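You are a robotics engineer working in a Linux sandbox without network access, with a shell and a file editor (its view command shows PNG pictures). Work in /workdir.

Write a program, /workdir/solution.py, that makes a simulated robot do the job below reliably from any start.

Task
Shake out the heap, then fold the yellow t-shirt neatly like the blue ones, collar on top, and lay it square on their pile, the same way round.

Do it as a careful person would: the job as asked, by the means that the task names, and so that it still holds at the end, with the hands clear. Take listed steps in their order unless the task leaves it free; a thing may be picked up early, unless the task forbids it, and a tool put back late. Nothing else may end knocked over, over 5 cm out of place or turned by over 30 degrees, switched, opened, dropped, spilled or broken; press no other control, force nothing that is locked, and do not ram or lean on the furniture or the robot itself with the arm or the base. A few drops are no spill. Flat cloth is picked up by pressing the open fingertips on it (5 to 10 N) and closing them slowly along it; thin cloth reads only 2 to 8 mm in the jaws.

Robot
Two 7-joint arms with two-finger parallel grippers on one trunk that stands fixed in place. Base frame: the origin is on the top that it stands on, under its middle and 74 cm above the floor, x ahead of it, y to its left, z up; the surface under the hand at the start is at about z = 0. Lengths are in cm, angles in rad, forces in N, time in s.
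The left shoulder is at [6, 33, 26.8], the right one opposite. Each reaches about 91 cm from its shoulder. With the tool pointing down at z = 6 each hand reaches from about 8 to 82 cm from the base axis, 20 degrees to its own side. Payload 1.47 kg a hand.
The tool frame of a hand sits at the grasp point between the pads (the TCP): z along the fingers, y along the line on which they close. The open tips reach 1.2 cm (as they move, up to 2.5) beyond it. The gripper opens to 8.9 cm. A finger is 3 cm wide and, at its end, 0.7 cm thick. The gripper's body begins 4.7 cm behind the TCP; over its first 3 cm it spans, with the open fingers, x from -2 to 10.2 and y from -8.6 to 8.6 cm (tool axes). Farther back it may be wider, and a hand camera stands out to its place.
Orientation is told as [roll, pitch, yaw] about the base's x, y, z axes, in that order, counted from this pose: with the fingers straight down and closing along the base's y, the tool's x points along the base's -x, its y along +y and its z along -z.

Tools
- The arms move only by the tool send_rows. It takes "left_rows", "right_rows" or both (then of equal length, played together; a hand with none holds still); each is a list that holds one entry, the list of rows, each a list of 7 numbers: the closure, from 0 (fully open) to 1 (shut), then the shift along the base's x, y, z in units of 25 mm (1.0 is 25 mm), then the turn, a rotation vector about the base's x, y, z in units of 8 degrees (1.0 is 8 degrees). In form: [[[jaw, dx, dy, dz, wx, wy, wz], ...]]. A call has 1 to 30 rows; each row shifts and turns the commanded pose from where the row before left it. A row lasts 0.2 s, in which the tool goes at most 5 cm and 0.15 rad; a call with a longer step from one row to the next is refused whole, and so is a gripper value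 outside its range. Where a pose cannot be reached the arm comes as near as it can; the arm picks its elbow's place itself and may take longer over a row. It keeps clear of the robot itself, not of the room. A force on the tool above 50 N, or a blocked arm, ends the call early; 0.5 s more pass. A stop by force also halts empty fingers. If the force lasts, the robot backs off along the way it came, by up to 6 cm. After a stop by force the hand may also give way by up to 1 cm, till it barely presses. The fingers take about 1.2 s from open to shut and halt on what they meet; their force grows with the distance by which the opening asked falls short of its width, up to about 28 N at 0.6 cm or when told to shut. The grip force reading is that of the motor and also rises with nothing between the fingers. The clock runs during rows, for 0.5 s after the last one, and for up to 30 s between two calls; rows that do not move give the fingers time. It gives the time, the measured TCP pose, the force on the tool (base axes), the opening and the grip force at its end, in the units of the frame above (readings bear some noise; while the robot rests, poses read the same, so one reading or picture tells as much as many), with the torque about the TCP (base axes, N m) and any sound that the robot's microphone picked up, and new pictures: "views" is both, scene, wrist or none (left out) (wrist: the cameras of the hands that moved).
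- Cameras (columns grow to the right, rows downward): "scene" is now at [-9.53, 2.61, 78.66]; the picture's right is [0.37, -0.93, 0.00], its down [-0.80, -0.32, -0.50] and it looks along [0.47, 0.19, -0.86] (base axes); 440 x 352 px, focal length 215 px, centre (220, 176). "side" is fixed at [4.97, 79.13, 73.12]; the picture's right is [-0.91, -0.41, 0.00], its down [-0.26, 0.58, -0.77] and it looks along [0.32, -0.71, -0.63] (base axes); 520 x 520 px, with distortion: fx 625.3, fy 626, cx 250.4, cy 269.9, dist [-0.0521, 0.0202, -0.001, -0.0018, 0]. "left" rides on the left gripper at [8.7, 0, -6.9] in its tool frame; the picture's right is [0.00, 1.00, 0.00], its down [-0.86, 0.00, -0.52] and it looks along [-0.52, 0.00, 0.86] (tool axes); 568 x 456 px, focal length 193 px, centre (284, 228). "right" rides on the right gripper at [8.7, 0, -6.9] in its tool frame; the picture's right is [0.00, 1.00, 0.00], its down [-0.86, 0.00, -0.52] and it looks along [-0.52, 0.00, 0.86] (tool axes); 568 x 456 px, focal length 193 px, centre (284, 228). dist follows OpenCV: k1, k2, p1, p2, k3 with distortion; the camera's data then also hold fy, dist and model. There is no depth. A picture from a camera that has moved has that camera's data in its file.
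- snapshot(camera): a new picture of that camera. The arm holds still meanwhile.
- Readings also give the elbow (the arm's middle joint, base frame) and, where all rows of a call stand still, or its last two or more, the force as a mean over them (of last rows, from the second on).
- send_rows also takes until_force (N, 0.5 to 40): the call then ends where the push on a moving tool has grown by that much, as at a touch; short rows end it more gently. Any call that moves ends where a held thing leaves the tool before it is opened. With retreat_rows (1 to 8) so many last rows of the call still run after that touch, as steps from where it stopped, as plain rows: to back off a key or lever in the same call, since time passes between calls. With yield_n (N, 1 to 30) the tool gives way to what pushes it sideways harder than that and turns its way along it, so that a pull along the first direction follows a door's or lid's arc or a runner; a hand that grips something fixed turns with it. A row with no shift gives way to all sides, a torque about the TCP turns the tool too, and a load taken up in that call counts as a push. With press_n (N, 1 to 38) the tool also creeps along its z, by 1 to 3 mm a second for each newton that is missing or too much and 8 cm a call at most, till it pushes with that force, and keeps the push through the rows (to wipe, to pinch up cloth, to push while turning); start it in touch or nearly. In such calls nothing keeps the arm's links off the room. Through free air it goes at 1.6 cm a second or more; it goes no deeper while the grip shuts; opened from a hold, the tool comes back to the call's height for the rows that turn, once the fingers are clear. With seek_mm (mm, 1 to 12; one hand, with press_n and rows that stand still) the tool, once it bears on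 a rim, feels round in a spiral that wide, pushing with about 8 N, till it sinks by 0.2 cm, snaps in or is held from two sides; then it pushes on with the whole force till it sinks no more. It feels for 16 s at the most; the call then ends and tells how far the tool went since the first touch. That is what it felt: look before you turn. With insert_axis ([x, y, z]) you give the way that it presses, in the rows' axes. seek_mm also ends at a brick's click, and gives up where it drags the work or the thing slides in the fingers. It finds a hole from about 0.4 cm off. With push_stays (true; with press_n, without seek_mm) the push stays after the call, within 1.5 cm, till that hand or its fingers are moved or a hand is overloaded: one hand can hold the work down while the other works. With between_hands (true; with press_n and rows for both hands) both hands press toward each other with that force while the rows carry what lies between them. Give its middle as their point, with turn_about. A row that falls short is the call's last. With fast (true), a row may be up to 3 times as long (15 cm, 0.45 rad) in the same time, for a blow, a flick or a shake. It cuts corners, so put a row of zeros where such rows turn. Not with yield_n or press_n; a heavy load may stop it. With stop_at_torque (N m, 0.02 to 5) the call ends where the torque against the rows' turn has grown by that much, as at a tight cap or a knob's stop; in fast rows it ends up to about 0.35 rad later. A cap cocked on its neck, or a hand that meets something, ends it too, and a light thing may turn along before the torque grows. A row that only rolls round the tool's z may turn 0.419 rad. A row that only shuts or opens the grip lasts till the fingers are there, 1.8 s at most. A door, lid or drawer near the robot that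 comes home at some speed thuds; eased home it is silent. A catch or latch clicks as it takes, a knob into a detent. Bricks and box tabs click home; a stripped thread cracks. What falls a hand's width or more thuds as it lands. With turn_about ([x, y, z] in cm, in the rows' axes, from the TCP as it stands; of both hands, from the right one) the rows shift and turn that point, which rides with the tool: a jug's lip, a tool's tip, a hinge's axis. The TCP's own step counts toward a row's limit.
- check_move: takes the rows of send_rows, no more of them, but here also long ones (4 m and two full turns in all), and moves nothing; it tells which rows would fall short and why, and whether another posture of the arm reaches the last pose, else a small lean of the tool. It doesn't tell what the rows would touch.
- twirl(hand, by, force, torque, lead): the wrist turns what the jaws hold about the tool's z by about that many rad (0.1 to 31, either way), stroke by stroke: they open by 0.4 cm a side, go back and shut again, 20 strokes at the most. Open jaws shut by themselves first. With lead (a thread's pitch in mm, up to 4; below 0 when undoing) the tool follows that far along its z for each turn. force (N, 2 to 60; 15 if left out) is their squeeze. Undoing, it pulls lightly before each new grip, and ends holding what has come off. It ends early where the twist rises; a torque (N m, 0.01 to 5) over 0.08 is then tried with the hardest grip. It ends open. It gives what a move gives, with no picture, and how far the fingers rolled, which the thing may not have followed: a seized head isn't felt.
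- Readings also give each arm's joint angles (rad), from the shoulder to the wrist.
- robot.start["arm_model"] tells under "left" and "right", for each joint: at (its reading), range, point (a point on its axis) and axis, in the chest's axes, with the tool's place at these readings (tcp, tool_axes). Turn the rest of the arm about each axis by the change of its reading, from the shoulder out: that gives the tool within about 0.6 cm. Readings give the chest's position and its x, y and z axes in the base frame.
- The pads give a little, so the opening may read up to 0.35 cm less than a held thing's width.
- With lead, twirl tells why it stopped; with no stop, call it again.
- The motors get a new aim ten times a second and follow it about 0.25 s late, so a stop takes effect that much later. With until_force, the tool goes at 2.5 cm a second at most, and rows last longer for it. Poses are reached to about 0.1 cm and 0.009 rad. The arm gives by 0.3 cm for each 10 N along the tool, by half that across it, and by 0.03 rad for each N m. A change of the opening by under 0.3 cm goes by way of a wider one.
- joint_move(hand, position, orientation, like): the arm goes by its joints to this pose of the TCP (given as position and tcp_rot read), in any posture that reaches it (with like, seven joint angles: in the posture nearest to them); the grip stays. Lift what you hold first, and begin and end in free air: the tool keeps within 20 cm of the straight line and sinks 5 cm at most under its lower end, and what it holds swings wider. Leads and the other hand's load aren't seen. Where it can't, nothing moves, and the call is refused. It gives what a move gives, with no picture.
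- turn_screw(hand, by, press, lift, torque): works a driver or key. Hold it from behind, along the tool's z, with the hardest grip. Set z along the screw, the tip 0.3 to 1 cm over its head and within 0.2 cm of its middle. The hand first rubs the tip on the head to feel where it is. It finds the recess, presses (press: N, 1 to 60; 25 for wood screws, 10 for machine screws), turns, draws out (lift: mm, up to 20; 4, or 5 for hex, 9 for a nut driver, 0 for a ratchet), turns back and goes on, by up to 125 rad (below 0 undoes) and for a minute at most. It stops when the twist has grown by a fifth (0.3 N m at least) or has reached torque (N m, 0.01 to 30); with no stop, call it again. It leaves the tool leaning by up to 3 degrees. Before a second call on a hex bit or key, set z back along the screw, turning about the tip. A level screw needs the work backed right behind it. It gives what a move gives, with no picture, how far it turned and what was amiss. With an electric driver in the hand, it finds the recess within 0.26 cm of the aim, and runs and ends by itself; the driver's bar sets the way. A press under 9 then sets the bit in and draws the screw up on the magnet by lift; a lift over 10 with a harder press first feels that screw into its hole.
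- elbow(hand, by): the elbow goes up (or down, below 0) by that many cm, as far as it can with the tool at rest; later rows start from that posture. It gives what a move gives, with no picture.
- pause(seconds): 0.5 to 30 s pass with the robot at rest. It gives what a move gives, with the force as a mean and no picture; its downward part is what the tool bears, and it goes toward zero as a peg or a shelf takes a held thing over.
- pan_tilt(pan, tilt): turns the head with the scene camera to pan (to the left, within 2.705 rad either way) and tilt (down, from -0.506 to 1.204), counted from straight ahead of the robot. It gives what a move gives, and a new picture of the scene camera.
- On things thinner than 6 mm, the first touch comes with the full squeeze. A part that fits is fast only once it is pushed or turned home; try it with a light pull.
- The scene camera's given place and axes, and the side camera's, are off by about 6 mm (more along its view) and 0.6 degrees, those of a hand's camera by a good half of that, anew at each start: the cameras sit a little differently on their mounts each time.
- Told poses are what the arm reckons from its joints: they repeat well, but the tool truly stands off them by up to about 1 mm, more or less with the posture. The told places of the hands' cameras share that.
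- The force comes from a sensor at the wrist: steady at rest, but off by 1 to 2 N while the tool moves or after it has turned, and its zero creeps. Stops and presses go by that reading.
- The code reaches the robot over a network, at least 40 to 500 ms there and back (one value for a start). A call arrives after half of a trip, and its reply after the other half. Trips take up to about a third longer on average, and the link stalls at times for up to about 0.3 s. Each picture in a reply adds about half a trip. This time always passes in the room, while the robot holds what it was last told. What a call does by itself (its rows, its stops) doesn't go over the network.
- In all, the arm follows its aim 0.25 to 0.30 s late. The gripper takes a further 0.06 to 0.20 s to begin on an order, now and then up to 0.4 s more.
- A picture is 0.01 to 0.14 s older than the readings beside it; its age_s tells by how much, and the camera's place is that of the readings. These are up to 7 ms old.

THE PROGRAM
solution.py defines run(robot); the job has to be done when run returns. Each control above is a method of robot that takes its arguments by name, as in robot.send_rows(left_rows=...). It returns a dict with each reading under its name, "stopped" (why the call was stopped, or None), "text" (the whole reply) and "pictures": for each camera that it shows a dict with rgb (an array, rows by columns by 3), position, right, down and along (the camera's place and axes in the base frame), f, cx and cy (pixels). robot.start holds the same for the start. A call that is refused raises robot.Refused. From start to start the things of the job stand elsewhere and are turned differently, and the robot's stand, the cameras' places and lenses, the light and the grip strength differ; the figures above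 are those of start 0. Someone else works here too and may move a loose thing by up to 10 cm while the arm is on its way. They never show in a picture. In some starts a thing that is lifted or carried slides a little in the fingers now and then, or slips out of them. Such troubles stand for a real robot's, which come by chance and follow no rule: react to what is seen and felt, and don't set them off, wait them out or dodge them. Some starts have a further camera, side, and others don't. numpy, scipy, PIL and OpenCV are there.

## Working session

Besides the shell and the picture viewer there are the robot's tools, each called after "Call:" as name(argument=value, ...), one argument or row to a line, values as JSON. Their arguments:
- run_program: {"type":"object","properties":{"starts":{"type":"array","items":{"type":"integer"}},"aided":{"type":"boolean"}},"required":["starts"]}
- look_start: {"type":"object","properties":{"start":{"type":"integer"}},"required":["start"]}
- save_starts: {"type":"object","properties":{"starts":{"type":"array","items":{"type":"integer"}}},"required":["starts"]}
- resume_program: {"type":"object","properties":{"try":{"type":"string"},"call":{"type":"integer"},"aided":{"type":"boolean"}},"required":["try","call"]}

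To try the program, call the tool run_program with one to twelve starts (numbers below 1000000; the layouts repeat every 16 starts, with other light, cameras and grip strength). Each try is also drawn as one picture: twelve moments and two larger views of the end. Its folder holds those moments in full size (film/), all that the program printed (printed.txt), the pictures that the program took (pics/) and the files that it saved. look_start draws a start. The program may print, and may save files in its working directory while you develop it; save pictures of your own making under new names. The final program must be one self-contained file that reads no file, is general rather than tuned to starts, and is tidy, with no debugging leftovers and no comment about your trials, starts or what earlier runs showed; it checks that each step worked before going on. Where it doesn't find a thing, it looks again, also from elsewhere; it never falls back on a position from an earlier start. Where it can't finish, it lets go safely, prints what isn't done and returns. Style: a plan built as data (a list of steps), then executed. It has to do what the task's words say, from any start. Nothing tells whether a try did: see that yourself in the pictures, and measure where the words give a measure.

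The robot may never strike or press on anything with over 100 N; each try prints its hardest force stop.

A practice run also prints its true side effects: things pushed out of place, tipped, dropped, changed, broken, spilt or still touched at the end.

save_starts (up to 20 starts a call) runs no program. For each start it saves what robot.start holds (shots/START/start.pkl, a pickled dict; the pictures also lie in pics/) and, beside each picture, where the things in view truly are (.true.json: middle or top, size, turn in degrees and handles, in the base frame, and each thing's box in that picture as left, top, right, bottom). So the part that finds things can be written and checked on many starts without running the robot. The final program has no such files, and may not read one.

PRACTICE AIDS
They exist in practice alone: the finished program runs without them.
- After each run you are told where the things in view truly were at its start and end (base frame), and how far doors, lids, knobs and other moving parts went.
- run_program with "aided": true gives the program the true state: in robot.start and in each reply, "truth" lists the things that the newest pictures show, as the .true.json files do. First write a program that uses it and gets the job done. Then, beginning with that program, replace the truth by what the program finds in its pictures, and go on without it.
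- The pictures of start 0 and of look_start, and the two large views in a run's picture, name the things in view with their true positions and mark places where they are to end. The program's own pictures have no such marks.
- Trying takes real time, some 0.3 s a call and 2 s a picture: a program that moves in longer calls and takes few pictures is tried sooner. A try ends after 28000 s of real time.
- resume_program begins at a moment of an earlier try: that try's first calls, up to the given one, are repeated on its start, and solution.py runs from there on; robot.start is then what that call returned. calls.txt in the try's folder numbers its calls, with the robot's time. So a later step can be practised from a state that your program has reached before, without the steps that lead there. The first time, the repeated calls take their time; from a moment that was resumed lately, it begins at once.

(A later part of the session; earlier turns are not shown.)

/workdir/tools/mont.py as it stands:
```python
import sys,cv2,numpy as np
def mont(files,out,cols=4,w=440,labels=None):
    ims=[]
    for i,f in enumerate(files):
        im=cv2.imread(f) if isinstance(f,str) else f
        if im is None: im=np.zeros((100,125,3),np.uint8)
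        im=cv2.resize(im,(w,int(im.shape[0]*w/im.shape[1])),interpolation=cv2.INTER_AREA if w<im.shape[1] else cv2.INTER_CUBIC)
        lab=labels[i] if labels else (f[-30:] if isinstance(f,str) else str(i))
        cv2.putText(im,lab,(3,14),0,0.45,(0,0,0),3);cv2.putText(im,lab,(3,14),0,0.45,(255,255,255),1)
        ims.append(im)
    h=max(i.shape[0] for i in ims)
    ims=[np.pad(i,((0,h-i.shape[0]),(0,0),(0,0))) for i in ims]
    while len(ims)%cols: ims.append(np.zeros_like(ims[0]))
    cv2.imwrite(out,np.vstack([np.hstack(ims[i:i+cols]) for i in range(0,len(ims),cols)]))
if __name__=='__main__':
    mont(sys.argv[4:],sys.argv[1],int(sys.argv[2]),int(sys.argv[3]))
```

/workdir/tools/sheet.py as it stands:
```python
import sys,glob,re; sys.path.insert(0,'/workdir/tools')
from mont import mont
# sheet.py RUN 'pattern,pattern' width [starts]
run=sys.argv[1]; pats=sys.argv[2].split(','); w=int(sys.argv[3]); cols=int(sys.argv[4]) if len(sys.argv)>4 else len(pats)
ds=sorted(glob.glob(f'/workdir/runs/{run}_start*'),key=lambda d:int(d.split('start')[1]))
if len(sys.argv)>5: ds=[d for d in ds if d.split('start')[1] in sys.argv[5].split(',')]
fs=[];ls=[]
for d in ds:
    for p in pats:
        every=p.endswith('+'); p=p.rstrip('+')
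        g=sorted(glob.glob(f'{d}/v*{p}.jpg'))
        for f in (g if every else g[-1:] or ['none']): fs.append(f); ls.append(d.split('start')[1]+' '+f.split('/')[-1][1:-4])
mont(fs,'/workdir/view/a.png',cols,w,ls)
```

```bash
cd /workdir; cat > tools/log.sh <<'EOF'
#!/bin/bash
# log.sh RUN START [pattern]
grep -v '^  #\|^       [TB]' /workdir/runs/$1_start$2/log.txt | grep -E "${3:-.}" | cut -c1-${W:-200}
EOF
chmod +x tools/log.sh; tools/log.sh 023 7 | grep -v hover; python3 tools/sheet.py 023 'diag+,shoulders+,open+,flat+,side+,strip+,packet+,load+' 300 5 7 2>/dev/null
```

```text
VARIANT {'short': 2.5, 'z': 0.9, 'flaps': [(0.25, 0.0), (0.56, 0.3), (0.95, 1.0)], 'id': 0}
STEP look over the table @0 r0
pile <12.4 62.8 19.5deg 27.9x22.9> <12.3 62.5 18.4deg 23.2x20.3>
table 74.25 -23.5 6.5 <42.3 3.4 -8.0deg 48.3x35.2> <12.3 62.5 18.4deg 24.2x21.3>
STEP pick up the heap @6 r19
STEP shake it out @14 r173
STEP take its lowest corner @16 r266
STEP lay it out corner to corner @25 r541
off left [2.48 0.01] [43.9 26.3 38.9] stopped in row 26 (right hand): the force on the tool changed by as much as was asked; the commanded pose now lies on the row's line, as far along as the tool got
off right [2.5 0. ] [ 38.6 -17.2  38.9] stopped in row 26 (right hand): the force on the tool changed by as much as was asked; the commanded pose now lies on the row's line, as far along as the tool g
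taut 38.80900086343056
diag 1148.5
STEP lay it out by the shoulders @34 r775
off left [1.074e+01 1.000e-02] [41.3 28.5 50.3] stopped in row 5 (right hand): the force on the tool changed by as much as was asked; the commanded pose now lies on the row's line, as far along as the
off right [10.7  0. ] [ 41.2 -25.5  50.3] stopped in row 5 (right hand): the force on the tool changed by as much as was asked; the commanded pose now lies on the row's line, as far along as the tool 
taut 32.479821559290386
hem 32.3 35.2 1292
hem 32.3 35.2 1292
STEP lay it flat by the hem @50 r987
hem 32.3 35.0 1286
off left [1.021e+01 1.000e-02] [44.8 28.6 50.8] stopped in row 6 (left hand): the force on the tool changed by as much as was asked; the commanded pose now lies on the row's line, as far along as the 
off right [1.016e+01 1.000e-02] [ 37.7 -21.8  50.8] stopped in row 6 (left hand): the force on the tool changed by as much as was asked; the commanded pose now lies on the row's line, as far along as 
taut 30.55939894648824
flat <45.3 -2.2 -16.6deg 45.8x33.6> 0.945 0.909 site <42.3 3.4 -8.0deg 48.3x35.2>
STEP fold in the right side @68 r1202
flap -1 -11.4 17.4 5.8 right -0.26
side -1 0.25 <45.3 -2.2 -16.6deg 45.7x32.1> 16.1 22.9 22.1 19.3 17.5 17.4 17.1 16.3 15.6 | 11.0 11.8 12.0 12.2 12.7 13.7 14.8 16.7 16.8
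flap -1 2.7 10.8 1.5 right -0.28
side -1 0.56 <45.4 -2.3 -16.3deg 45.5x31.2> 16.2 23.1 22.0 19.4 17.6 17.5 17.1 16.3 15.5 | 11.0 11.9 11.9 10.5 9.6 9.4 13.7 18.0 13.7
flap -1 20.5 12.8 2.1 right -0.3
side -1 0.95 <45.5 -2.3 -16.2deg 45.6x29.4> 16.2 23.1 22.2 19.4 17.6 17.5 17.1 16.4 15.5 | 11.0 11.9 11.9 10.8 9.9 9.4 12.9 15.3 11.6
STEP fold in the left side @98 r1463
flap 1 -11.4 21.0 9.4 left -0.26
side 1 0.25 <44.5 -3.9 -21.5deg 44.8x25.3> 10.5 11.5 12.1 12.7 13.5 14.4 15.6 16.8 19.3 | 10.8 11.5 11.1 9.8 8.4 6.4 9.4 11.3 10.7
flap 1 2.7 11.7 1.5 left -0.39
side 1 0.56 <44.4 -3.9 -22.4deg 44.1x23.3> 10.4 10.8 10.7 10.1 8.8 9.3 13.7 18.3 14.3 | 11.1 11.8 11.3 10.2 8.7 6.8 9.3 11.0 10.9
flap 1 19.9 13.5 2.9 left -3.33
side 1 0.95 <44.5 -3.9 -22.8deg 44.1x21.4> 10.3 10.7 10.5 10.0 8.5 9.6 11.9 12.2 10.1 | 11.3 11.8 11.4 10.2 8.8 6.8 9.5 10.9 11.1
STEP fold the collar end over @125 r1689
packet <56.2 -8.2 -25.0deg 21.2x24.6> 0.799
STEP bring the pile up to it @136 r1791
pile <12.4 62.8 19.4deg 27.9x23.0> <12.4 62.5 19.7deg 23.3x20.2>
station <32.2 3.0 -25.0deg 27.9x22.9>
push plan 3.89 [19.  +0.j  15.9-60.9j  0.  +0.j ] [-0.38 -0.39  0.  ]
push (19+0j) -0.38 (-15.5+1.9j) 1.55
pile <30.9 65.6 -1.8deg 27.9x23.2> <30.9 65.5 0.0deg 23.2x20.0>
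push plan 2.37 [ 0.  +0.j 15.9-61.j  0.  +0.j] [ 0.   -0.41  0.  ]
push (15.9-61j) -0.41 (-2.4+12.9j) 1.66
pile <31.9 3.2 -25.1deg 28.1x23.0> <31.7 3.5 -26.6deg 22.9x20.3>
STEP lay it on the pile @149 r1834
packet <56.3 -8.2 -25.1deg 21.1x24.6> 0.803
loaded <31.1 4.1 -27.3deg 26.7x24.3> <32.8 3.3 -29.1deg 22.4x24.3>
load <2.8 -0.0 -0.3deg 22.4x24.3>
STEP put the pile back @161 r2007
loaded <31.1 4.1 -27.1deg 26.5x24.3> <32.8 3.4 -30.0deg 22.2x24.4>
push plan 3.64 [  0.  +0.j  -15.1+59.8j -19.  +0.j ] [0.   0.43 0.38]
push (-15.1+59.8j) 0.43 (3.6-12.9j) 2.19
loaded <32.5 65.0 -4.1deg 26.6x24.2> <34.2 65.3 -8.1deg 22.1x24.3>
push plan 1.59 [  0. +0.j  -19.7+0.3j   0. +0.j ] [0.   0.41 0.  ]
push (-19.7+0.3j) 0.41 (15.5+1.7j) 0.74
loaded <12.5 63.1 18.4deg 28.2x24.3> <13.2 63.8 13.4deg 22.4x24.3>
```

View /workdir/view/a.png

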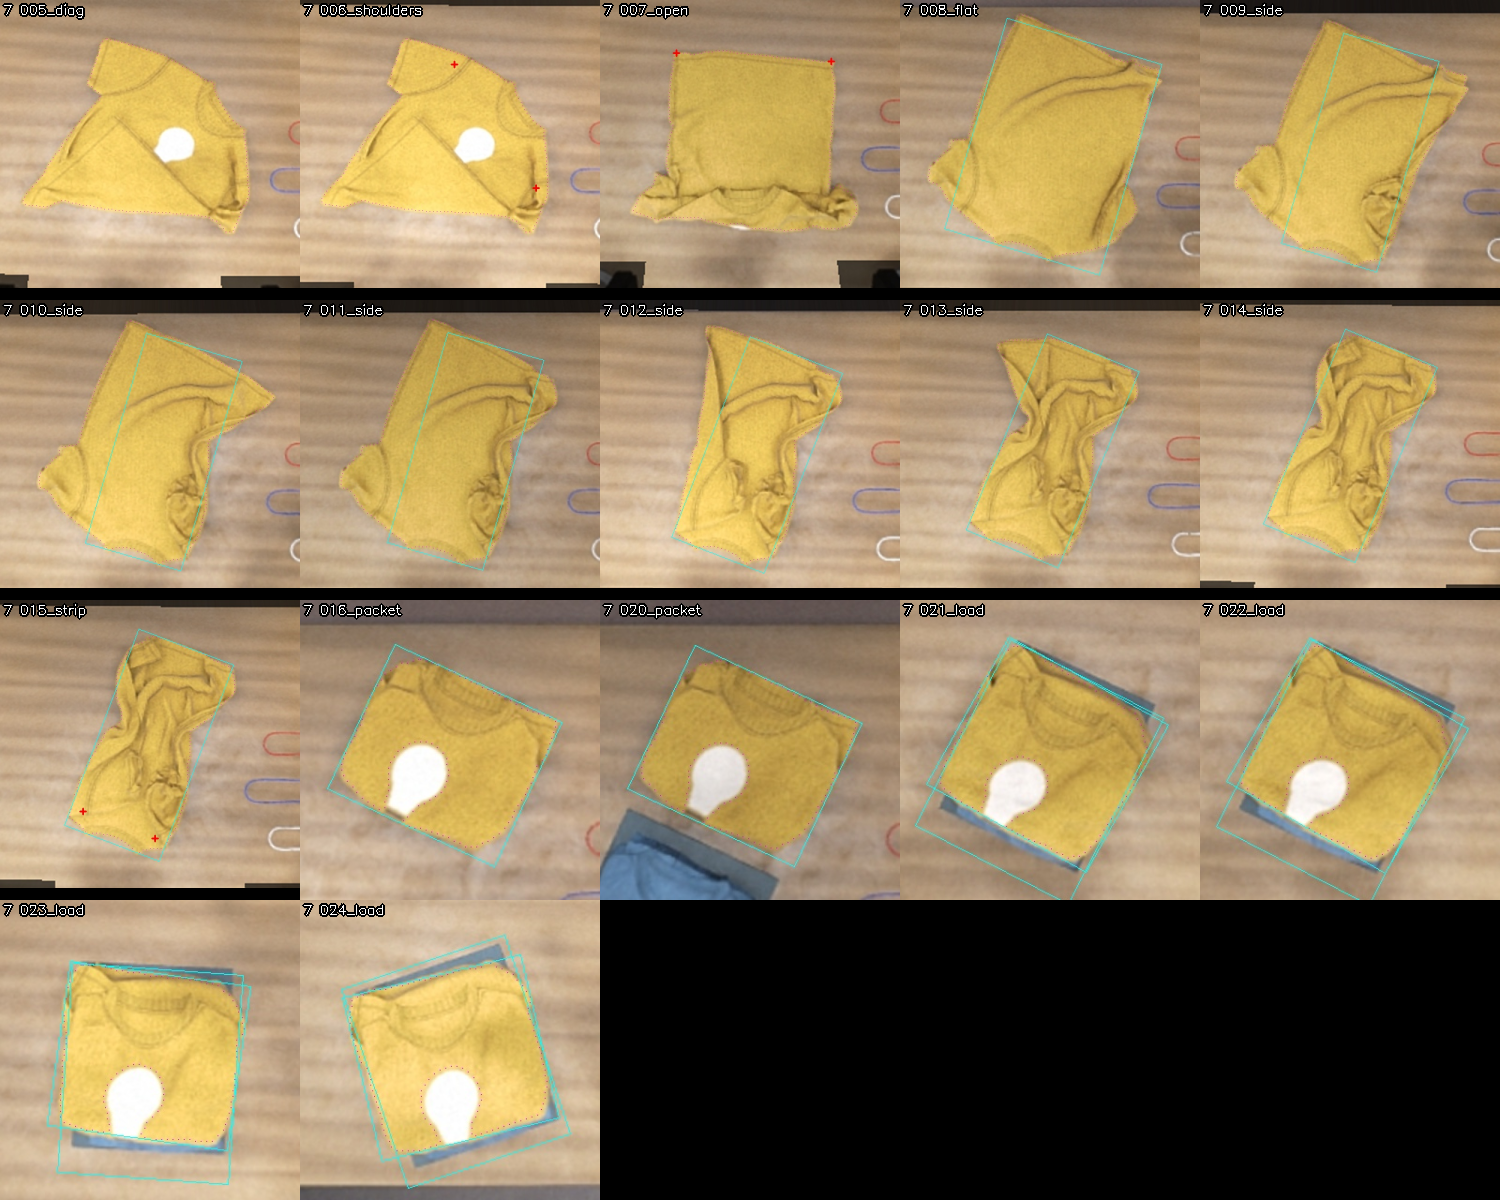

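```bash
cd /workdir && python3 tools/sheet.py 023 'diag+,open+,flat+' 200 9 0,1,2,3,5,8,9,11,12,13,15 2>/dev/null; for s in 0 1 2 3 5 8 9 11 12 13 15; do echo "== $s"; W=110 tools/log.sh 023 $s 'taut|^diag|^flat|SETB' | uniq | head -24 | tr '\n' ';' | sed 's/taut \([0-9]*\.[0-9]\)[0-9]*/t\1/g; s/SETBACK/!!/g'; echo; done
```

```text
== 0
t46.9;diag 1255.5;!! lay it flat by the hem the shirt lies with its front up;t36.5;diag 1029.25;!! lay it out by the shoulders the cloth slipped out of the fingers;t49.5;diag 999.625;t29.4;!! lay it flat by the hem the shirt lies with its front up;t31.8;diag 1039.75;t40.8;!! lay it out by the shoulders the hem did not come to lie open;!! pick up the heap the right hand cannot reach [23. 59.  0.];
== 1
t45.1;diag 1178.75;t32.8;t29.2;flat <42.6 12.2 1.7deg 47.5x34.3> 0.975 0.987 site <42.5 12.0 0.0deg 48.1x35.2>;!! fold in the right side the right arm fell short;!! fold in the right side the shirt is no longer where it was seen;
== 2
t48.0;diag 825.3125;t31.2;!! lay it out by the shoulders the hem did not come to lie open;!! take its lowest corner the right arm fell short;!! take its lowest corner stopped in row 5 (left hand): the force on the tool passed its limit at 50 N (t;!! lay it out corner to corner the left arm fell short;t45.1;diag 1209.5625;!! lay it flat by the hem the shirt lies with its front up;t47.2;diag 1109.625;t29.7;t28.5;!! lay it flat by the hem the shirt lies with its front up;
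== 3
t39.6;diag 1210.8125;!! lay it flat by the hem the shirt lies with its front up;t39.2;diag 936.0;t28.0;!! lay it flat by the hem the shirt lies with its front up;t47.2;diag 810.8125;t20.4;!! lay it out by the shoulders the hem did not come to lie open;t52.0;diag 901.625;t23.7;!! lay it out by the shoulders the hem did not come to lie open;t37.3;
== 5
t41.6;diag 1130.125;t29.1;t26.9;flat <41.0 9.0 -2.6deg 47.1x33.9> 0.975 0.982 site <41.0 7.8 -2.0deg 47.5x34.3>;!! fold in the right side the right arm fell short;!! in recovery the right arm fell short;!! fold in the right side the right arm fell short;!! in recovery the right arm fell short;!! fold in the right side the right arm fell short;!! in recovery the right arm fell short;!! fold in the right side the right arm fell short;!! in recovery the right arm fell short;!! fold in the right side the right arm fell short;!! in recovery the right arm fell short;!! fold in the right side the shirt is no longer where it was seen;
== 8
t46.2;diag 1308.1875;t32.7;flat <45.4 31.7 -7.9deg 48.1x34.9> 0.977 0.992 site <44.7 31.4 -8.0deg 49.0x34.6>;!! fold in the left side the shirt is no longer where it was seen;
== 9
t40.3;diag 1204.25;!! lay it flat by the hem the shirt lies with its front up;t48.6;diag 1156.8125;t32.2;t31.6;!! lay it flat by the hem the shirt lies with its front up;t20.7;diag 479.0625;!! lay it out corner to corner the shirt did not open out;t50.1;diag 1033.3125;t29.4;t38.0;flat <43.3 7.8 2.3deg 42.3x46.4> 0.871 0.955 site <41.4 9.7 -4.0deg 48.3x35.0>;!! lay it flat by the hem the shirt does not lie flat;!! lay it flat by the hem the shirt is no longer where it was seen;t37.4;flat <41.4 8.0 -2.5deg 42.1x43.9> 0.899 0.855 site <41.4 9.7 -4.0deg 48.3x35.0>;!! lay it flat by the hem the shirt does not lie flat;!!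 lay it flat by the hem the shirt is no longer where it was seen;
== 11
t47.5;diag 1044.375;t26.8;t25.8;flat <37.8 -2.9 -9.0deg 46.8x33.6> 0.971 0.923 site <38.3 -2.8 -10.0deg 48.7x35.0>;
== 12
t47.9;diag 1010.6875;t29.1;t25.6;flat <44.9 33.3 -6.9deg 45.9x33.0> 0.961 0.913 site <44.5 33.4 -8.0deg 48.5x34.7>;
== 13
t38.8;diag 1199.0625;t32.9;t26.0;flat <42.2 2.0 -9.4deg 46.0x34.2> 0.975 0.931 site <39.9 5.3 -10.0deg 49.0x35.2>;
== 15
t41.4;diag 1180.3125;!! lay it flat by the hem the shirt lies with its front up;t44.6;diag 1049.0;t28.2;t27.9;!! lay it flat by the hem the shirt lies with its front up;t51.1;diag 1009.8125;t27.9;!! lay it out by the shoulders the left arm fell short;t49.9;diag 1009.8125;t24.2;!! lay it out by the shoulders the hem did not come to lie open;
```

View /workdir/view/a.png

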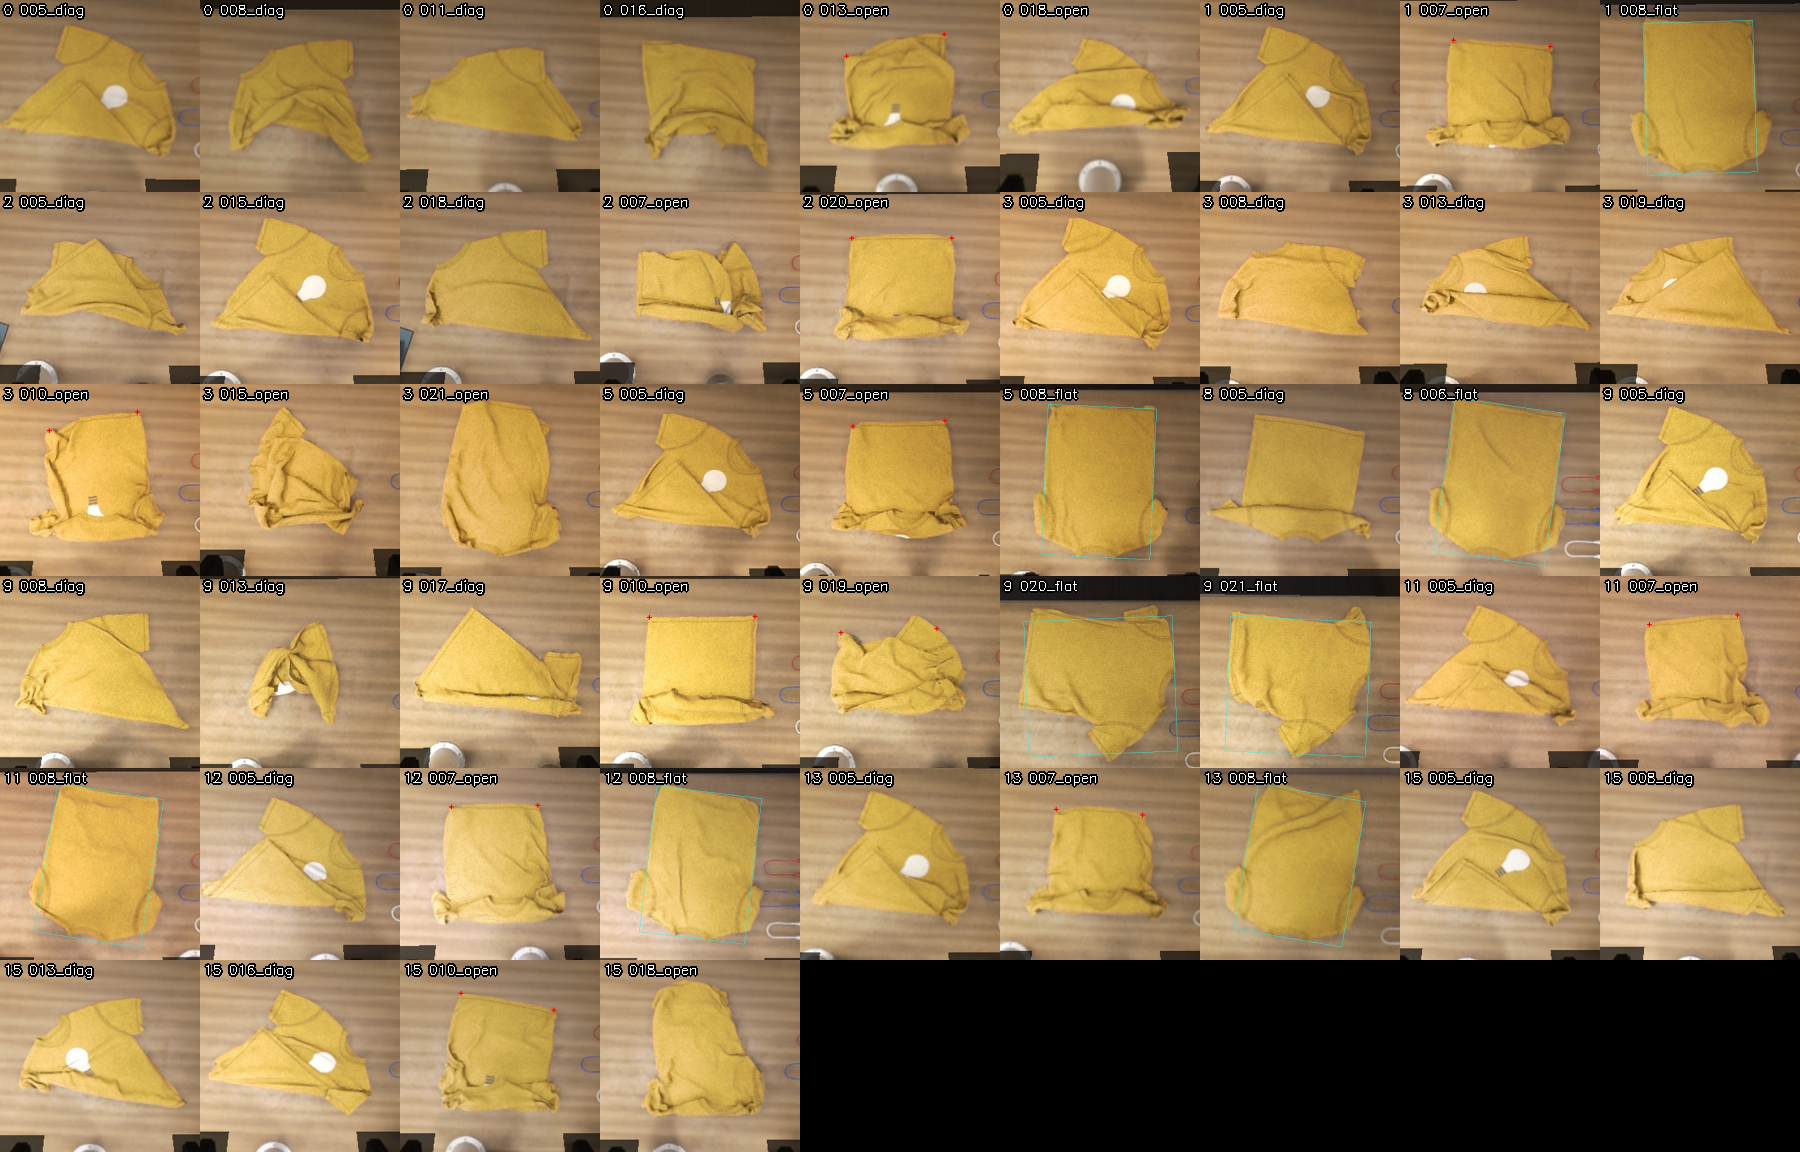

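```bash
cd /workdir && python3 tools/sheet.py 023 'flat,side+,packet,load' 250 7 1,5,8,11,12,13 2>/dev/null; for s in 1 5 8 11 12 13; do echo "== $s"; W=130 tools/log.sh 023 $s 'VARI|^flap|missed|^packet|^load ' | uniq | head -14; done; grep -B3 -A3 -m1 'SETBACK' runs/023_start1/log.txt | cut -c1-400;  grep -B3 -A8 -m1 'SETBACK' runs/023_start5/log.txt | cut -c1-400
```

```text
== 1
VARIANT {'short': 2.5, 'z': 0.9, 'flaps': [(0.25, 0.0), (0.95, 1.0), (0.56, 0.3)], 'id': 2}
flap -1 -11.9 19.0 7.4 right 0.05
flap -1 21.4 14.3 3.7 right 3.19
== 5
VARIANT {'short': 1.0, 'z': 1.6, 'flaps': [(0.25, 0.0), (0.56, 0.3), (0.95, 1.0)], 'id': 1}
flap -1 -11.8 18.8 8.2 right -0.01
flap -1 21.2 13.7 4.2 right 3.08
== 8
VARIANT {'short': 1.0, 'z': 1.6, 'flaps': [(0.25, 0.0), (0.56, 0.3), (0.95, 1.0)], 'id': 1}
flap -1 -12.0 19.0 8.3 right -0.11
flap -1 2.9 8.9 1.5 right -0.12
flap -1 21.4 11.7 2.0 left -3.04
flap 1 -11.9 18.3 7.6 left -0.13
flap 1 2.8 10.5 1.5 left -0.23
flap 1 21.1 11.8 2.1 left 2.83
== 11
VARIANT {'short': 2.5, 'z': 0.9, 'flaps': [(0.25, 0.0), (0.56, 0.3), (0.95, 1.0)], 'id': 0}
flap -1 -11.7 18.4 6.8 right -0.15
flap -1 2.8 10.2 1.5 right -0.14
flap -1 20.6 11.4 1.5 right -0.15
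flap 1 -11.6 17.9 6.4 left -0.17
flap 1 2.8 10.3 1.5 left -0.19
flap 1 20.5 12.7 2.1 left -3.32
missed ['left']
packet <51.6 -5.2 -15.3deg 23.9x23.7> 0.77
packet <51.7 -5.2 -14.7deg 24.1x23.6> 0.767
load <1.0 -0.1 -0.3deg 26.0x22.8>
== 12
VARIANT {'short': 1.0, 'z': 1.6, 'flaps': [(0.25, 0.0), (0.56, 0.3), (0.95, 1.0)], 'id': 1}
flap -1 -11.5 17.5 6.8 right -0.1
flap -1 2.7 9.4 1.5 right -0.1
flap 1 -11.3 19.0 8.2 left -0.14
flap 1 2.7 10.1 1.5 left -0.17
flap 1 19.8 14.3 4.6 left 2.86
packet <56.4 29.9 -10.3deg 23.7x23.2> 0.764
packet <56.5 29.9 -10.0deg 23.7x23.3> 0.764
load <0.7 0.5 -5.7deg 24.1x22.9>
== 13
VARIANT {'short': 2.5, 'z': 0.9, 'flaps': [(0.25, 0.0), (0.95, 1.0), (0.56, 0.3)], 'id': 2}
flap -1 -11.5 17.9 6.2 right -0.18
flap -1 20.6 12.9 2.3 right 2.96
flap -1 2.8 9.1 1.5 right -0.16
flap 1 -11.5 16.3 4.7 left -0.31
flap 1 20.5 12.9 2.2 left -3.21
flap 1 2.7 11.7 1.5 left -0.32
packet <53.7 1.7 -4.5deg 23.2x27.8> 0.804
packet <53.8 1.7 -4.5deg 23.1x27.8> 0.803
load <1.5 -0.0 1.2deg 25.4x27.3>
  #85 r1342 t202.3  L[32.0 50.2 40.5] F[-0.6 0.8 1.0] o8.89 j7 0.2 ez55 R[63.8 5.0 5.4] F[0.9 -0.1 -2.3] o0.32 j7 -2.0 ez28
  #86 r1353 t203.8  L[32.0 50.2 40.5] F[-0.5 0.8 0.9] o8.89 j7 0.2 ez55 R[63.8 5.2 5.2] F[1.0 -0.1 -1.7] o2.52 j7 -2.0 ez27
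off right [8.37 0.06] [64.   9.3 10.1] right hand out of reach, approached as far as the arm can: row 4 (row 4: joint 1 at its end (1 is at the shoulder); short by 1.0 cm and 0.017 rad)
SETBACK fold in the right side the right arm fell short
  #87 r1358 t205.1  L[32.0 50.2 40.5] F[-0.6 0.9 1.1] o6.19 j7 0.2 ez55 R[63.8 5.2 5.2] F[1.2 -0.1 -1.7] o6.23 j7 -2.0 ez27
  #88 r1359 t207.2  L[32.0 50.2 40.5] F[-0.6 0.9 0.9] o6.19 j7 0.2 ez55 R[63.8 5.0 17.9] F[1.1 0.0 -1.7] o6.23 j7 -2.1 ez35
STEP fold in the right side @88 r1359
  #83 r1404 t209.8  L[32.0 50.0 40.6] F[-0.2 -0.7 -0.4] o8.88 j7 0.4 ez54 R[62.0 2.5 4.4] F[0.9 -0.6 1.6] o0.24 j7 -2.0 ez32
  #84 r1416 t211.4  L[32.0 50.0 40.6] F[-0.3 -0.6 0.0] o8.88 j7 0.4 ez54 R[61.9 3.1 4.5] F[1.3 -0.6 1.5] o2.52 j7 -2.0 ez29
off right [9.04 0.  ] [62.2  5.9 10.6] right hand out of reach, approached as far as the arm can: row 4 (row 4: joint 1 at its end (1 is at the shoulder); short by 0.9 cm and 0.0 rad)
SETBACK fold in the right side the right arm fell short
  #85 r1423 t213.8  L[32.0 50.0 40.6] F[-0.1 -0.5 -0.4] o6.19 j7 0.4 ez54 R[62.0 3.1 4.5] F[0.9 -0.6 1.5] o6.19 j7 -2.0 ez29
  #86 r1425 t214.8  L[32.0 50.0 40.6] F[-0.5 -0.5 0.1] o6.19 j7 0.4 ez54 R[62.0 3.0 8.1] F[1.0 -0.6 0.9] o6.19 j7 -2.0 ez31
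off right [10.39  0.  ] [61.9  3.1 16. ] right hand out of reach, approached as far as the arm can: row 1 (row 1: joint 1 at its end (1 is at the shoulder); short by 1.0 cm and 0.0 rad)
SETBACK in recovery the right arm fell short
STEP fold in the right side @86 r1425
  #87 r1427 t216.5  L[32.0 50.0 40.6] F[-0.1 -0.5 -0.3] o8.88 j7 0.4 ez54 R[62.0 3.0 8.2] F[1.2 -0.1 1.5] o6.19 j7 -2.0 ez31
flap -1 21.2 13.7 4.2 right 3.08
  #88 r1428 t217.5  L[32.0 50.0 40.5] F[-0.4 -0.6 0.0] o8.88 j7 0.4 ez54 R[62.0 3.0 9.6] F[1.1 -0.6 1.5] o6.19 j7 -2.0 ez32
```

View /workdir/view/a.png

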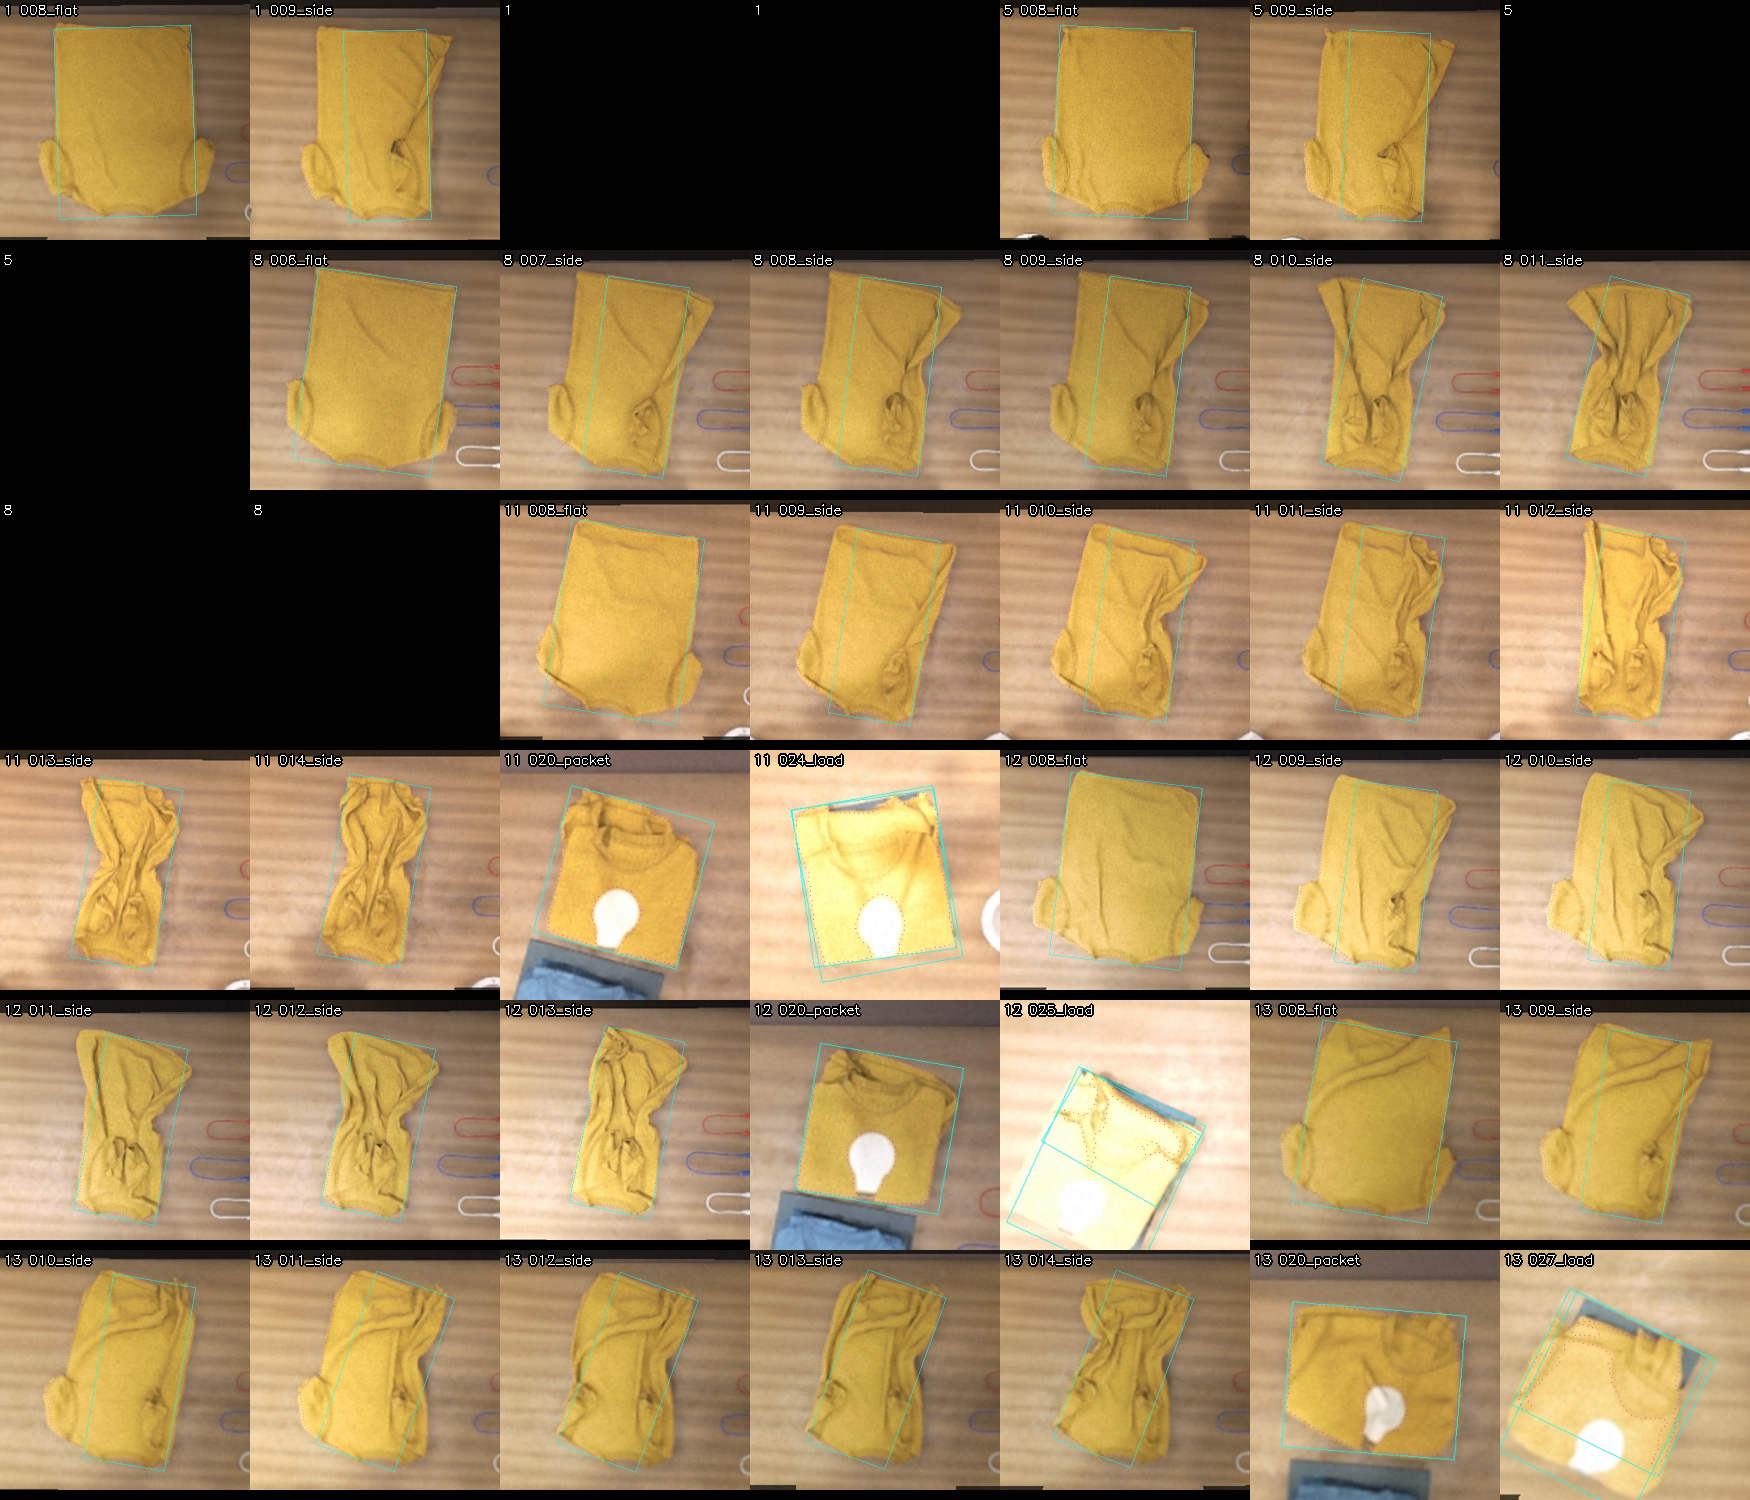

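```bash
cd /workdir && awk '/STEP lay it flat/,/STEP fold in the right/' runs/023_start7/log.txt | cut -c1-190; awk '/STEP lay it flat/,/STEP fold in the right/' runs/023_start13/log.txt | cut -c1-190 | tail -16; for s in 1 5 8 12; do tools/log.sh 023 $s '^side' | head -1; done; head -12 runs/023_start7/calls.txt | cut -c1-150; tail -2 runs/023_start7/calls.txt | cut -c1-150; grep '^  #' runs/023_start7/log.txt | tail -1 | cut -c1-40
```

```text
STEP lay it flat by the hem @50 r987
  #51 r988 t132.6  L[29.5 -0.5 44.5] F[-1.2 0.4 0.2] o8.84 j7 0.8 ez56 R[32.0 -42.7 40.5] F[0.8 -0.6 -0.1] o8.89 j7 0.8 ez51
       T [57.1 15.1 0.6] [54.5 -16.8 0.3] [24.5 -21.4 0.1] [24.7 23.1 0.1] n[28.5 0.8 1.6] 0.71 4.8
hem 32.3 35.0 1286
  #53 r994 t137.2  L[56.1 12.9 15.6] F[-0.4 -0.3 0.0] o4.32 j7 -1.1 ez53 R[54.6 -15.5 15.5] F[0.2 0.5 0.3] o4.29 j7 -1.4 ez53
       T [57.1 15.1 0.6] [54.5 -16.8 0.3] [24.5 -21.4 0.1] [24.7 23.1 0.1] n[28.5 0.8 1.6] 0.71 4.8
hover left 0.0 0.0
  #55 r997 t139.5  L[56.1 12.9 6.6] F[-0.3 0.2 -0.1] o4.32 j7 -1.1 ez51 R[54.6 -15.4 6.5] F[-0.1 0.6 -0.2] o4.29 j7 -1.5 ez50
  #56 r1003 t140.8  L[56.3 12.9 2.6] F[-0.7 0.9 7.7] o4.37 j7 -1.1 ez49 R[54.7 -15.4 2.5] F[-0.4 -0.5 6.2] o4.32 j7 -1.6 ez48
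  #57 r1035 t143.8  L[54.8 13.0 2.7] F[0.8 -0.5 5.0] o0.36 j7 -1.1 ez50 R[53.2 -15.4 2.6] F[0.6 0.1 4.2] o0.31 j7 -1.6 ez49
  #58 r1072 t148.0  L[43.2 17.0 53.5] F[0.0 -0.2 -0.5] o0.36 j7 -1.3 ez56 R[39.4 -10.2 53.4] F[0.1 -0.1 -0.2] o0.29 j7 -0.8 ez56
  #59 r1085 t150.0 stopped in row 6 (left hand): the force on the tool changed by as much as was asked; the commanded pose now lies on the row's line, as far along as the tool got L[43.3 18.
off left [1.021e+01 1.000e-02] [44.8 28.6 50.8] stopped in row 6 (left hand): the force on the tool changed by as much as was asked; the commanded pose now lies on the row's line, as far alo
off right [1.016e+01 1.000e-02] [ 37.7 -21.8  50.8] stopped in row 6 (left hand): the force on the tool changed by as much as was asked; the commanded pose now lies on the row's line, as far
taut 30.55939894648824
  #60 r1092 t151.2  L[43.4 18.2 53.4] F[0.1 -1.2 -0.1] o0.36 j7 -1.3 ez56 R[39.2 -11.6 53.4] F[0.3 -0.3 -0.4] o0.29 j7 -0.8 ez56
  #61 r1111 t153.5  L[43.3 18.2 53.5] F[0.1 -1.3 0.0] o0.31 j7 -1.3 ez56 R[39.2 -11.5 53.4] F[-0.2 0.7 -0.3] o0.29 j7 -0.8 ez56
  #62 r1157 t159.1  L[66.3 15.2 4.0] F[-0.3 -0.7 -0.2] o0.31 j7 -1.3 ez44 R[62.2 -14.4 4.1] F[-0.2 0.6 -0.1] o0.31 j7 -0.6 ez43
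  #63 r1169 t160.7  L[66.3 15.2 4.0] F[0.1 -0.4 0.1] o4.03 j7 -1.3 ez45 R[62.2 -14.5 4.1] F[-0.2 0.3 0.2] o4.0 j7 -0.6 ez43
  #64 r1182 t162.7  L[66.3 15.3 12.9] F[-0.3 0.0 0.4] o4.03 j7 -1.3 ez47 R[62.2 -14.5 13.1] F[-0.4 0.1 -0.1] o4.0 j7 -0.7 ez47
  #65 r1199 t167.0  L[33.8 3.5 44.4] F[-0.9 0.0 0.5] o8.89 j7 0.7 ez56 R[31.9 -38.5 40.6] F[0.5 -0.4 -0.2] o8.89 j7 0.0 ez50
       T [72.6 4.8 0.6] [61.0 -23.1 0.2] [32.3 -14.5 0.1] [40.8 23.3 0.1] n[24.4 4.2 0.2] 0.85 4.0
  #67 r1201 t168.5  L[37.4 -1.6 47.4] F[-1.4 -0.4 0.5] o8.89 j7 0.9 ez56 R[31.9 -43.6 40.6] F[0.1 -0.7 -0.4] o8.89 j7 -0.1 ez52
       T [72.6 4.8 0.6] [61.0 -23.1 0.2] [32.3 -14.5 0.1] [40.8 23.3 0.1] n[24.4 4.2 0.2] 0.85 4.0
flat <45.3 -2.2 -16.6deg 45.8x33.6> 0.945 0.909 site <42.3 3.4 -8.0deg 48.3x35.2>
STEP fold in the right side @68 r1202
  #58 r1099 t144.8  L[39.4 16.3 54.0] F[0.0 0.2 -0.3] o0.24 j7 -1.2 ez57 R[35.5 -5.8 54.1] F[0.1 0.1 -0.4] o0.28 j7 -0.6 ez56
  #59 r1114 t147.1 stopped in row 7 (left hand): the force on the tool changed by as much as was asked; the commanded pose now lies on the row's line, as far along as the tool got L[39.8 18.
off left [1.004e+01 1.000e-02] [41.5 27.9 51.5] stopped in row 7 (left hand): the force on the tool changed by as much as was asked; the commanded pose now lies on the row's line, as far alo
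off right [9.84 0.01] [ 33.5 -17.3  51.5] stopped in row 7 (left hand): the force on the tool changed by as much as was asked; the commanded pose now lies on the row's line, as far along as 
taut 26.01427601405254
  #60 r1120 t148.1  L[39.7 17.8 54.1] F[0.1 -1.0 -0.5] o0.24 j7 -1.3 ez56 R[35.2 -7.3 54.1] F[0.0 0.7 -0.3] o0.28 j7 -0.6 ez56
  #61 r1138 t150.7  L[39.7 17.8 54.1] F[-0.1 -0.8 -0.7] o0.24 j7 -1.3 ez57 R[35.2 -7.3 54.0] F[0.2 0.7 -0.3] o0.28 j7 -0.6 ez56
  #62 r1183 t156.5  L[64.0 13.9 4.0] F[-0.1 -0.6 -0.2] o0.24 j7 -1.3 ez47 R[59.6 -11.1 3.9] F[-0.1 0.8 -0.1] o0.28 j7 -0.5 ez44
  #63 r1195 t157.9  L[63.6 14.0 3.9] F[-0.2 0.2 -0.4] o4.05 j7 -1.2 ez48 R[59.7 -11.2 3.9] F[-0.2 -0.1 -0.1] o3.96 j7 -0.5 ez44
  #64 r1203 t159.3  L[63.5 13.9 12.9] F[0.0 0.0 -0.3] o4.05 j7 -1.3 ez52 R[59.7 -11.2 13.0] F[-0.7 -0.4 -0.4] o3.96 j7 -0.6 ez48
  #65 r1222 t165.4  L[31.2 5.3 44.3] F[-0.1 -0.3 0.2] o8.88 j7 0.8 ez56 R[31.9 -36.7 40.5] F[-0.1 -0.5 -0.7] o8.88 j7 0.1 ez50
       T [66.0 10.3 0.2] [63.9 -14.2 0.2] [31.5 -11.2 0.1] [35.0 20.8 0.1] n[20.3 5.0 0.2] 0.86 4.1
  #67 r1225 t167.9  L[34.0 2.0 47.4] F[-0.3 -0.2 0.1] o8.88 j7 0.8 ez56 R[31.8 -39.9 40.5] F[-0.1 -0.5 -0.7] o8.88 j7 0.0 ez51
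       T [66.0 10.3 0.2] [63.9 -14.2 0.2] [31.5 -11.2 0.1] [35.0 20.8 0.1] n[20.3 5.0 0.2] 0.86 4.1
flat <42.2 2.0 -9.4deg 46.0x34.2> 0.975 0.931 site <39.9 5.3 -10.0deg 49.0x35.2>
STEP fold in the right side @68 r1226
side -1 0.25 <42.6 12.1 1.5deg 47.5x30.4> 13.9 20.0 21.6 20.2 17.6 17.2 17.1 17.2 17.1 | 10.6 10.3 10.7 11.1 11.2 11.6 13.2 14.8 16.7
side -1 0.25 <41.1 8.9 -2.8deg 47.1x30.0> 15.0 18.7 19.7 18.2 17.2 17.2 17.2 16.9 15.9 | 10.6 10.6 10.4 10.4 10.6 10.6 12.9 14.6 16.1
side -1 0.25 <45.4 31.6 -7.9deg 48.1x31.2> 14.7 19.9 20.6 18.2 17.4 17.1 17.3 17.5 17.7 | 10.9 11.0 11.0 11.0 11.1 11.5 13.7 15.8 16.7
side -1 0.25 <44.7 33.4 -7.0deg 45.6x29.6> 13.5 21.2 21.0 19.5 16.4 16.7 16.6 16.6 16.0 | 10.2 10.1 10.0 10.6 11.5 12.3 12.9 14.3 15.0
1 6.4 s send_rows
2 6.6 s snapshot
3 9.6 s send_rows
4 9.8 s snapshot
5 13.6 s send_rows
6 13.8 s snapshot
7 18.0 s send_rows
8 18.3 s snapshot
9 22.4 s send_rows
10 25.7 s send_rows
11 25.9 s snapshot
12 27.2 s send_rows
173 428.0 s send_rows
174 428.2 s snapshot
  #173 r2127 t428.0  L[12.1 62.8 46.5] F
```

```bash
cd /workdir && ls runs/023_start7/film runs/023_start7/pics | head -70 | tr '\n' ' '; grep -n "def lay" -A14 runs/008_start7/solution.py | cut -c1-220; python3 tools/mont.py view/a.png 3 500 runs/023_start7/v008_flat.jpg runs/023_start13/v008_flat.jpg runs/023_start11/v008_flat.jpg
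```

```text
runs/023_start7/film: 00_0s.png 01_22s.png 02_50s.png 03_80s.png 04_107s.png 05_131s.png 06_169s.png 07_201s.png 08_252s.png 09_297s.png 10_370s.png 11_428s.png  runs/023_start7/pics: 000_left.json 000_left.png 000_right.json 000_right.png 000_scene.json 000_scene.png 000_side.json 000_side.png 003_left.json 003_left.png 005_left.json 005_left.png 008_left.json 008_left.png 010_left.json 010_left.png 014_right.json 014_right.png 026_left.json 026_left.png 029_left.json 029_left.png 046_left.json 046_left.png 048_left.json 048_left.png 051_left.json 051_left.png 067_left.json 067_left.png 069_left.json 069_left.png 071_left.json 071_left.png 086_left.json 086_left.png 089_left.json 089_left.png 092_right.json 092_right.png 101_left.json 101_left.png 104_right.json 104_right.png 113_left.json 113_left.png 116_right.json 116_right.png 124_left.json 124_left.png 127_left.json 127_left.png 135_left.json 135_left.png 137_left.json 351:def lay(a,b,end,way,length,drag=3):
352-    """the bar ends at `end`, having moved along `way`"""
353-    start=end-way*(length+drag)
354-    path=b.to(at(start,length+4))+b.to(at(start+way*6,length-3))+b.to(at(end-way*3,4))+b.to(at(end,1.2))
355-    a.follow(path,step=4)
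356-    release(a,HANDS)
357-def two_pinch(a,pts,yaws,head,mid):
358-    h0=heading(pts['left']-pts['right']); turn=wrap(head-h0); W=np.linalg.norm(pts['left']-pts['right'])
359-    pinch(a,{h:(pts[h],grip_yaw(h,pts[h],yaws[h],turn,mid+SIDE[h]*W/2*direction(head))) for h in HANDS})
360-def run(robot):
361-    a=Arms(robot)
362-    T=robot.start['truth']; yr=[t for t in T if t['name']=='blue link lead'][0]; far=68.4+yr['centre'][0]-29.8; yr=yr['corners'][0][1]
363-    var=int(round(true_shirt(robot.start)['centre'][0]*10))
364-    d={297:7,312:5,292:7,334:9,301:11,280:13,252:9,250:9,313:7,258:7,263:11,367:5,298:13,306:9,354:7,325:11}[var]; trace('variant',d)
365-    c=max(yr+19,0)
```

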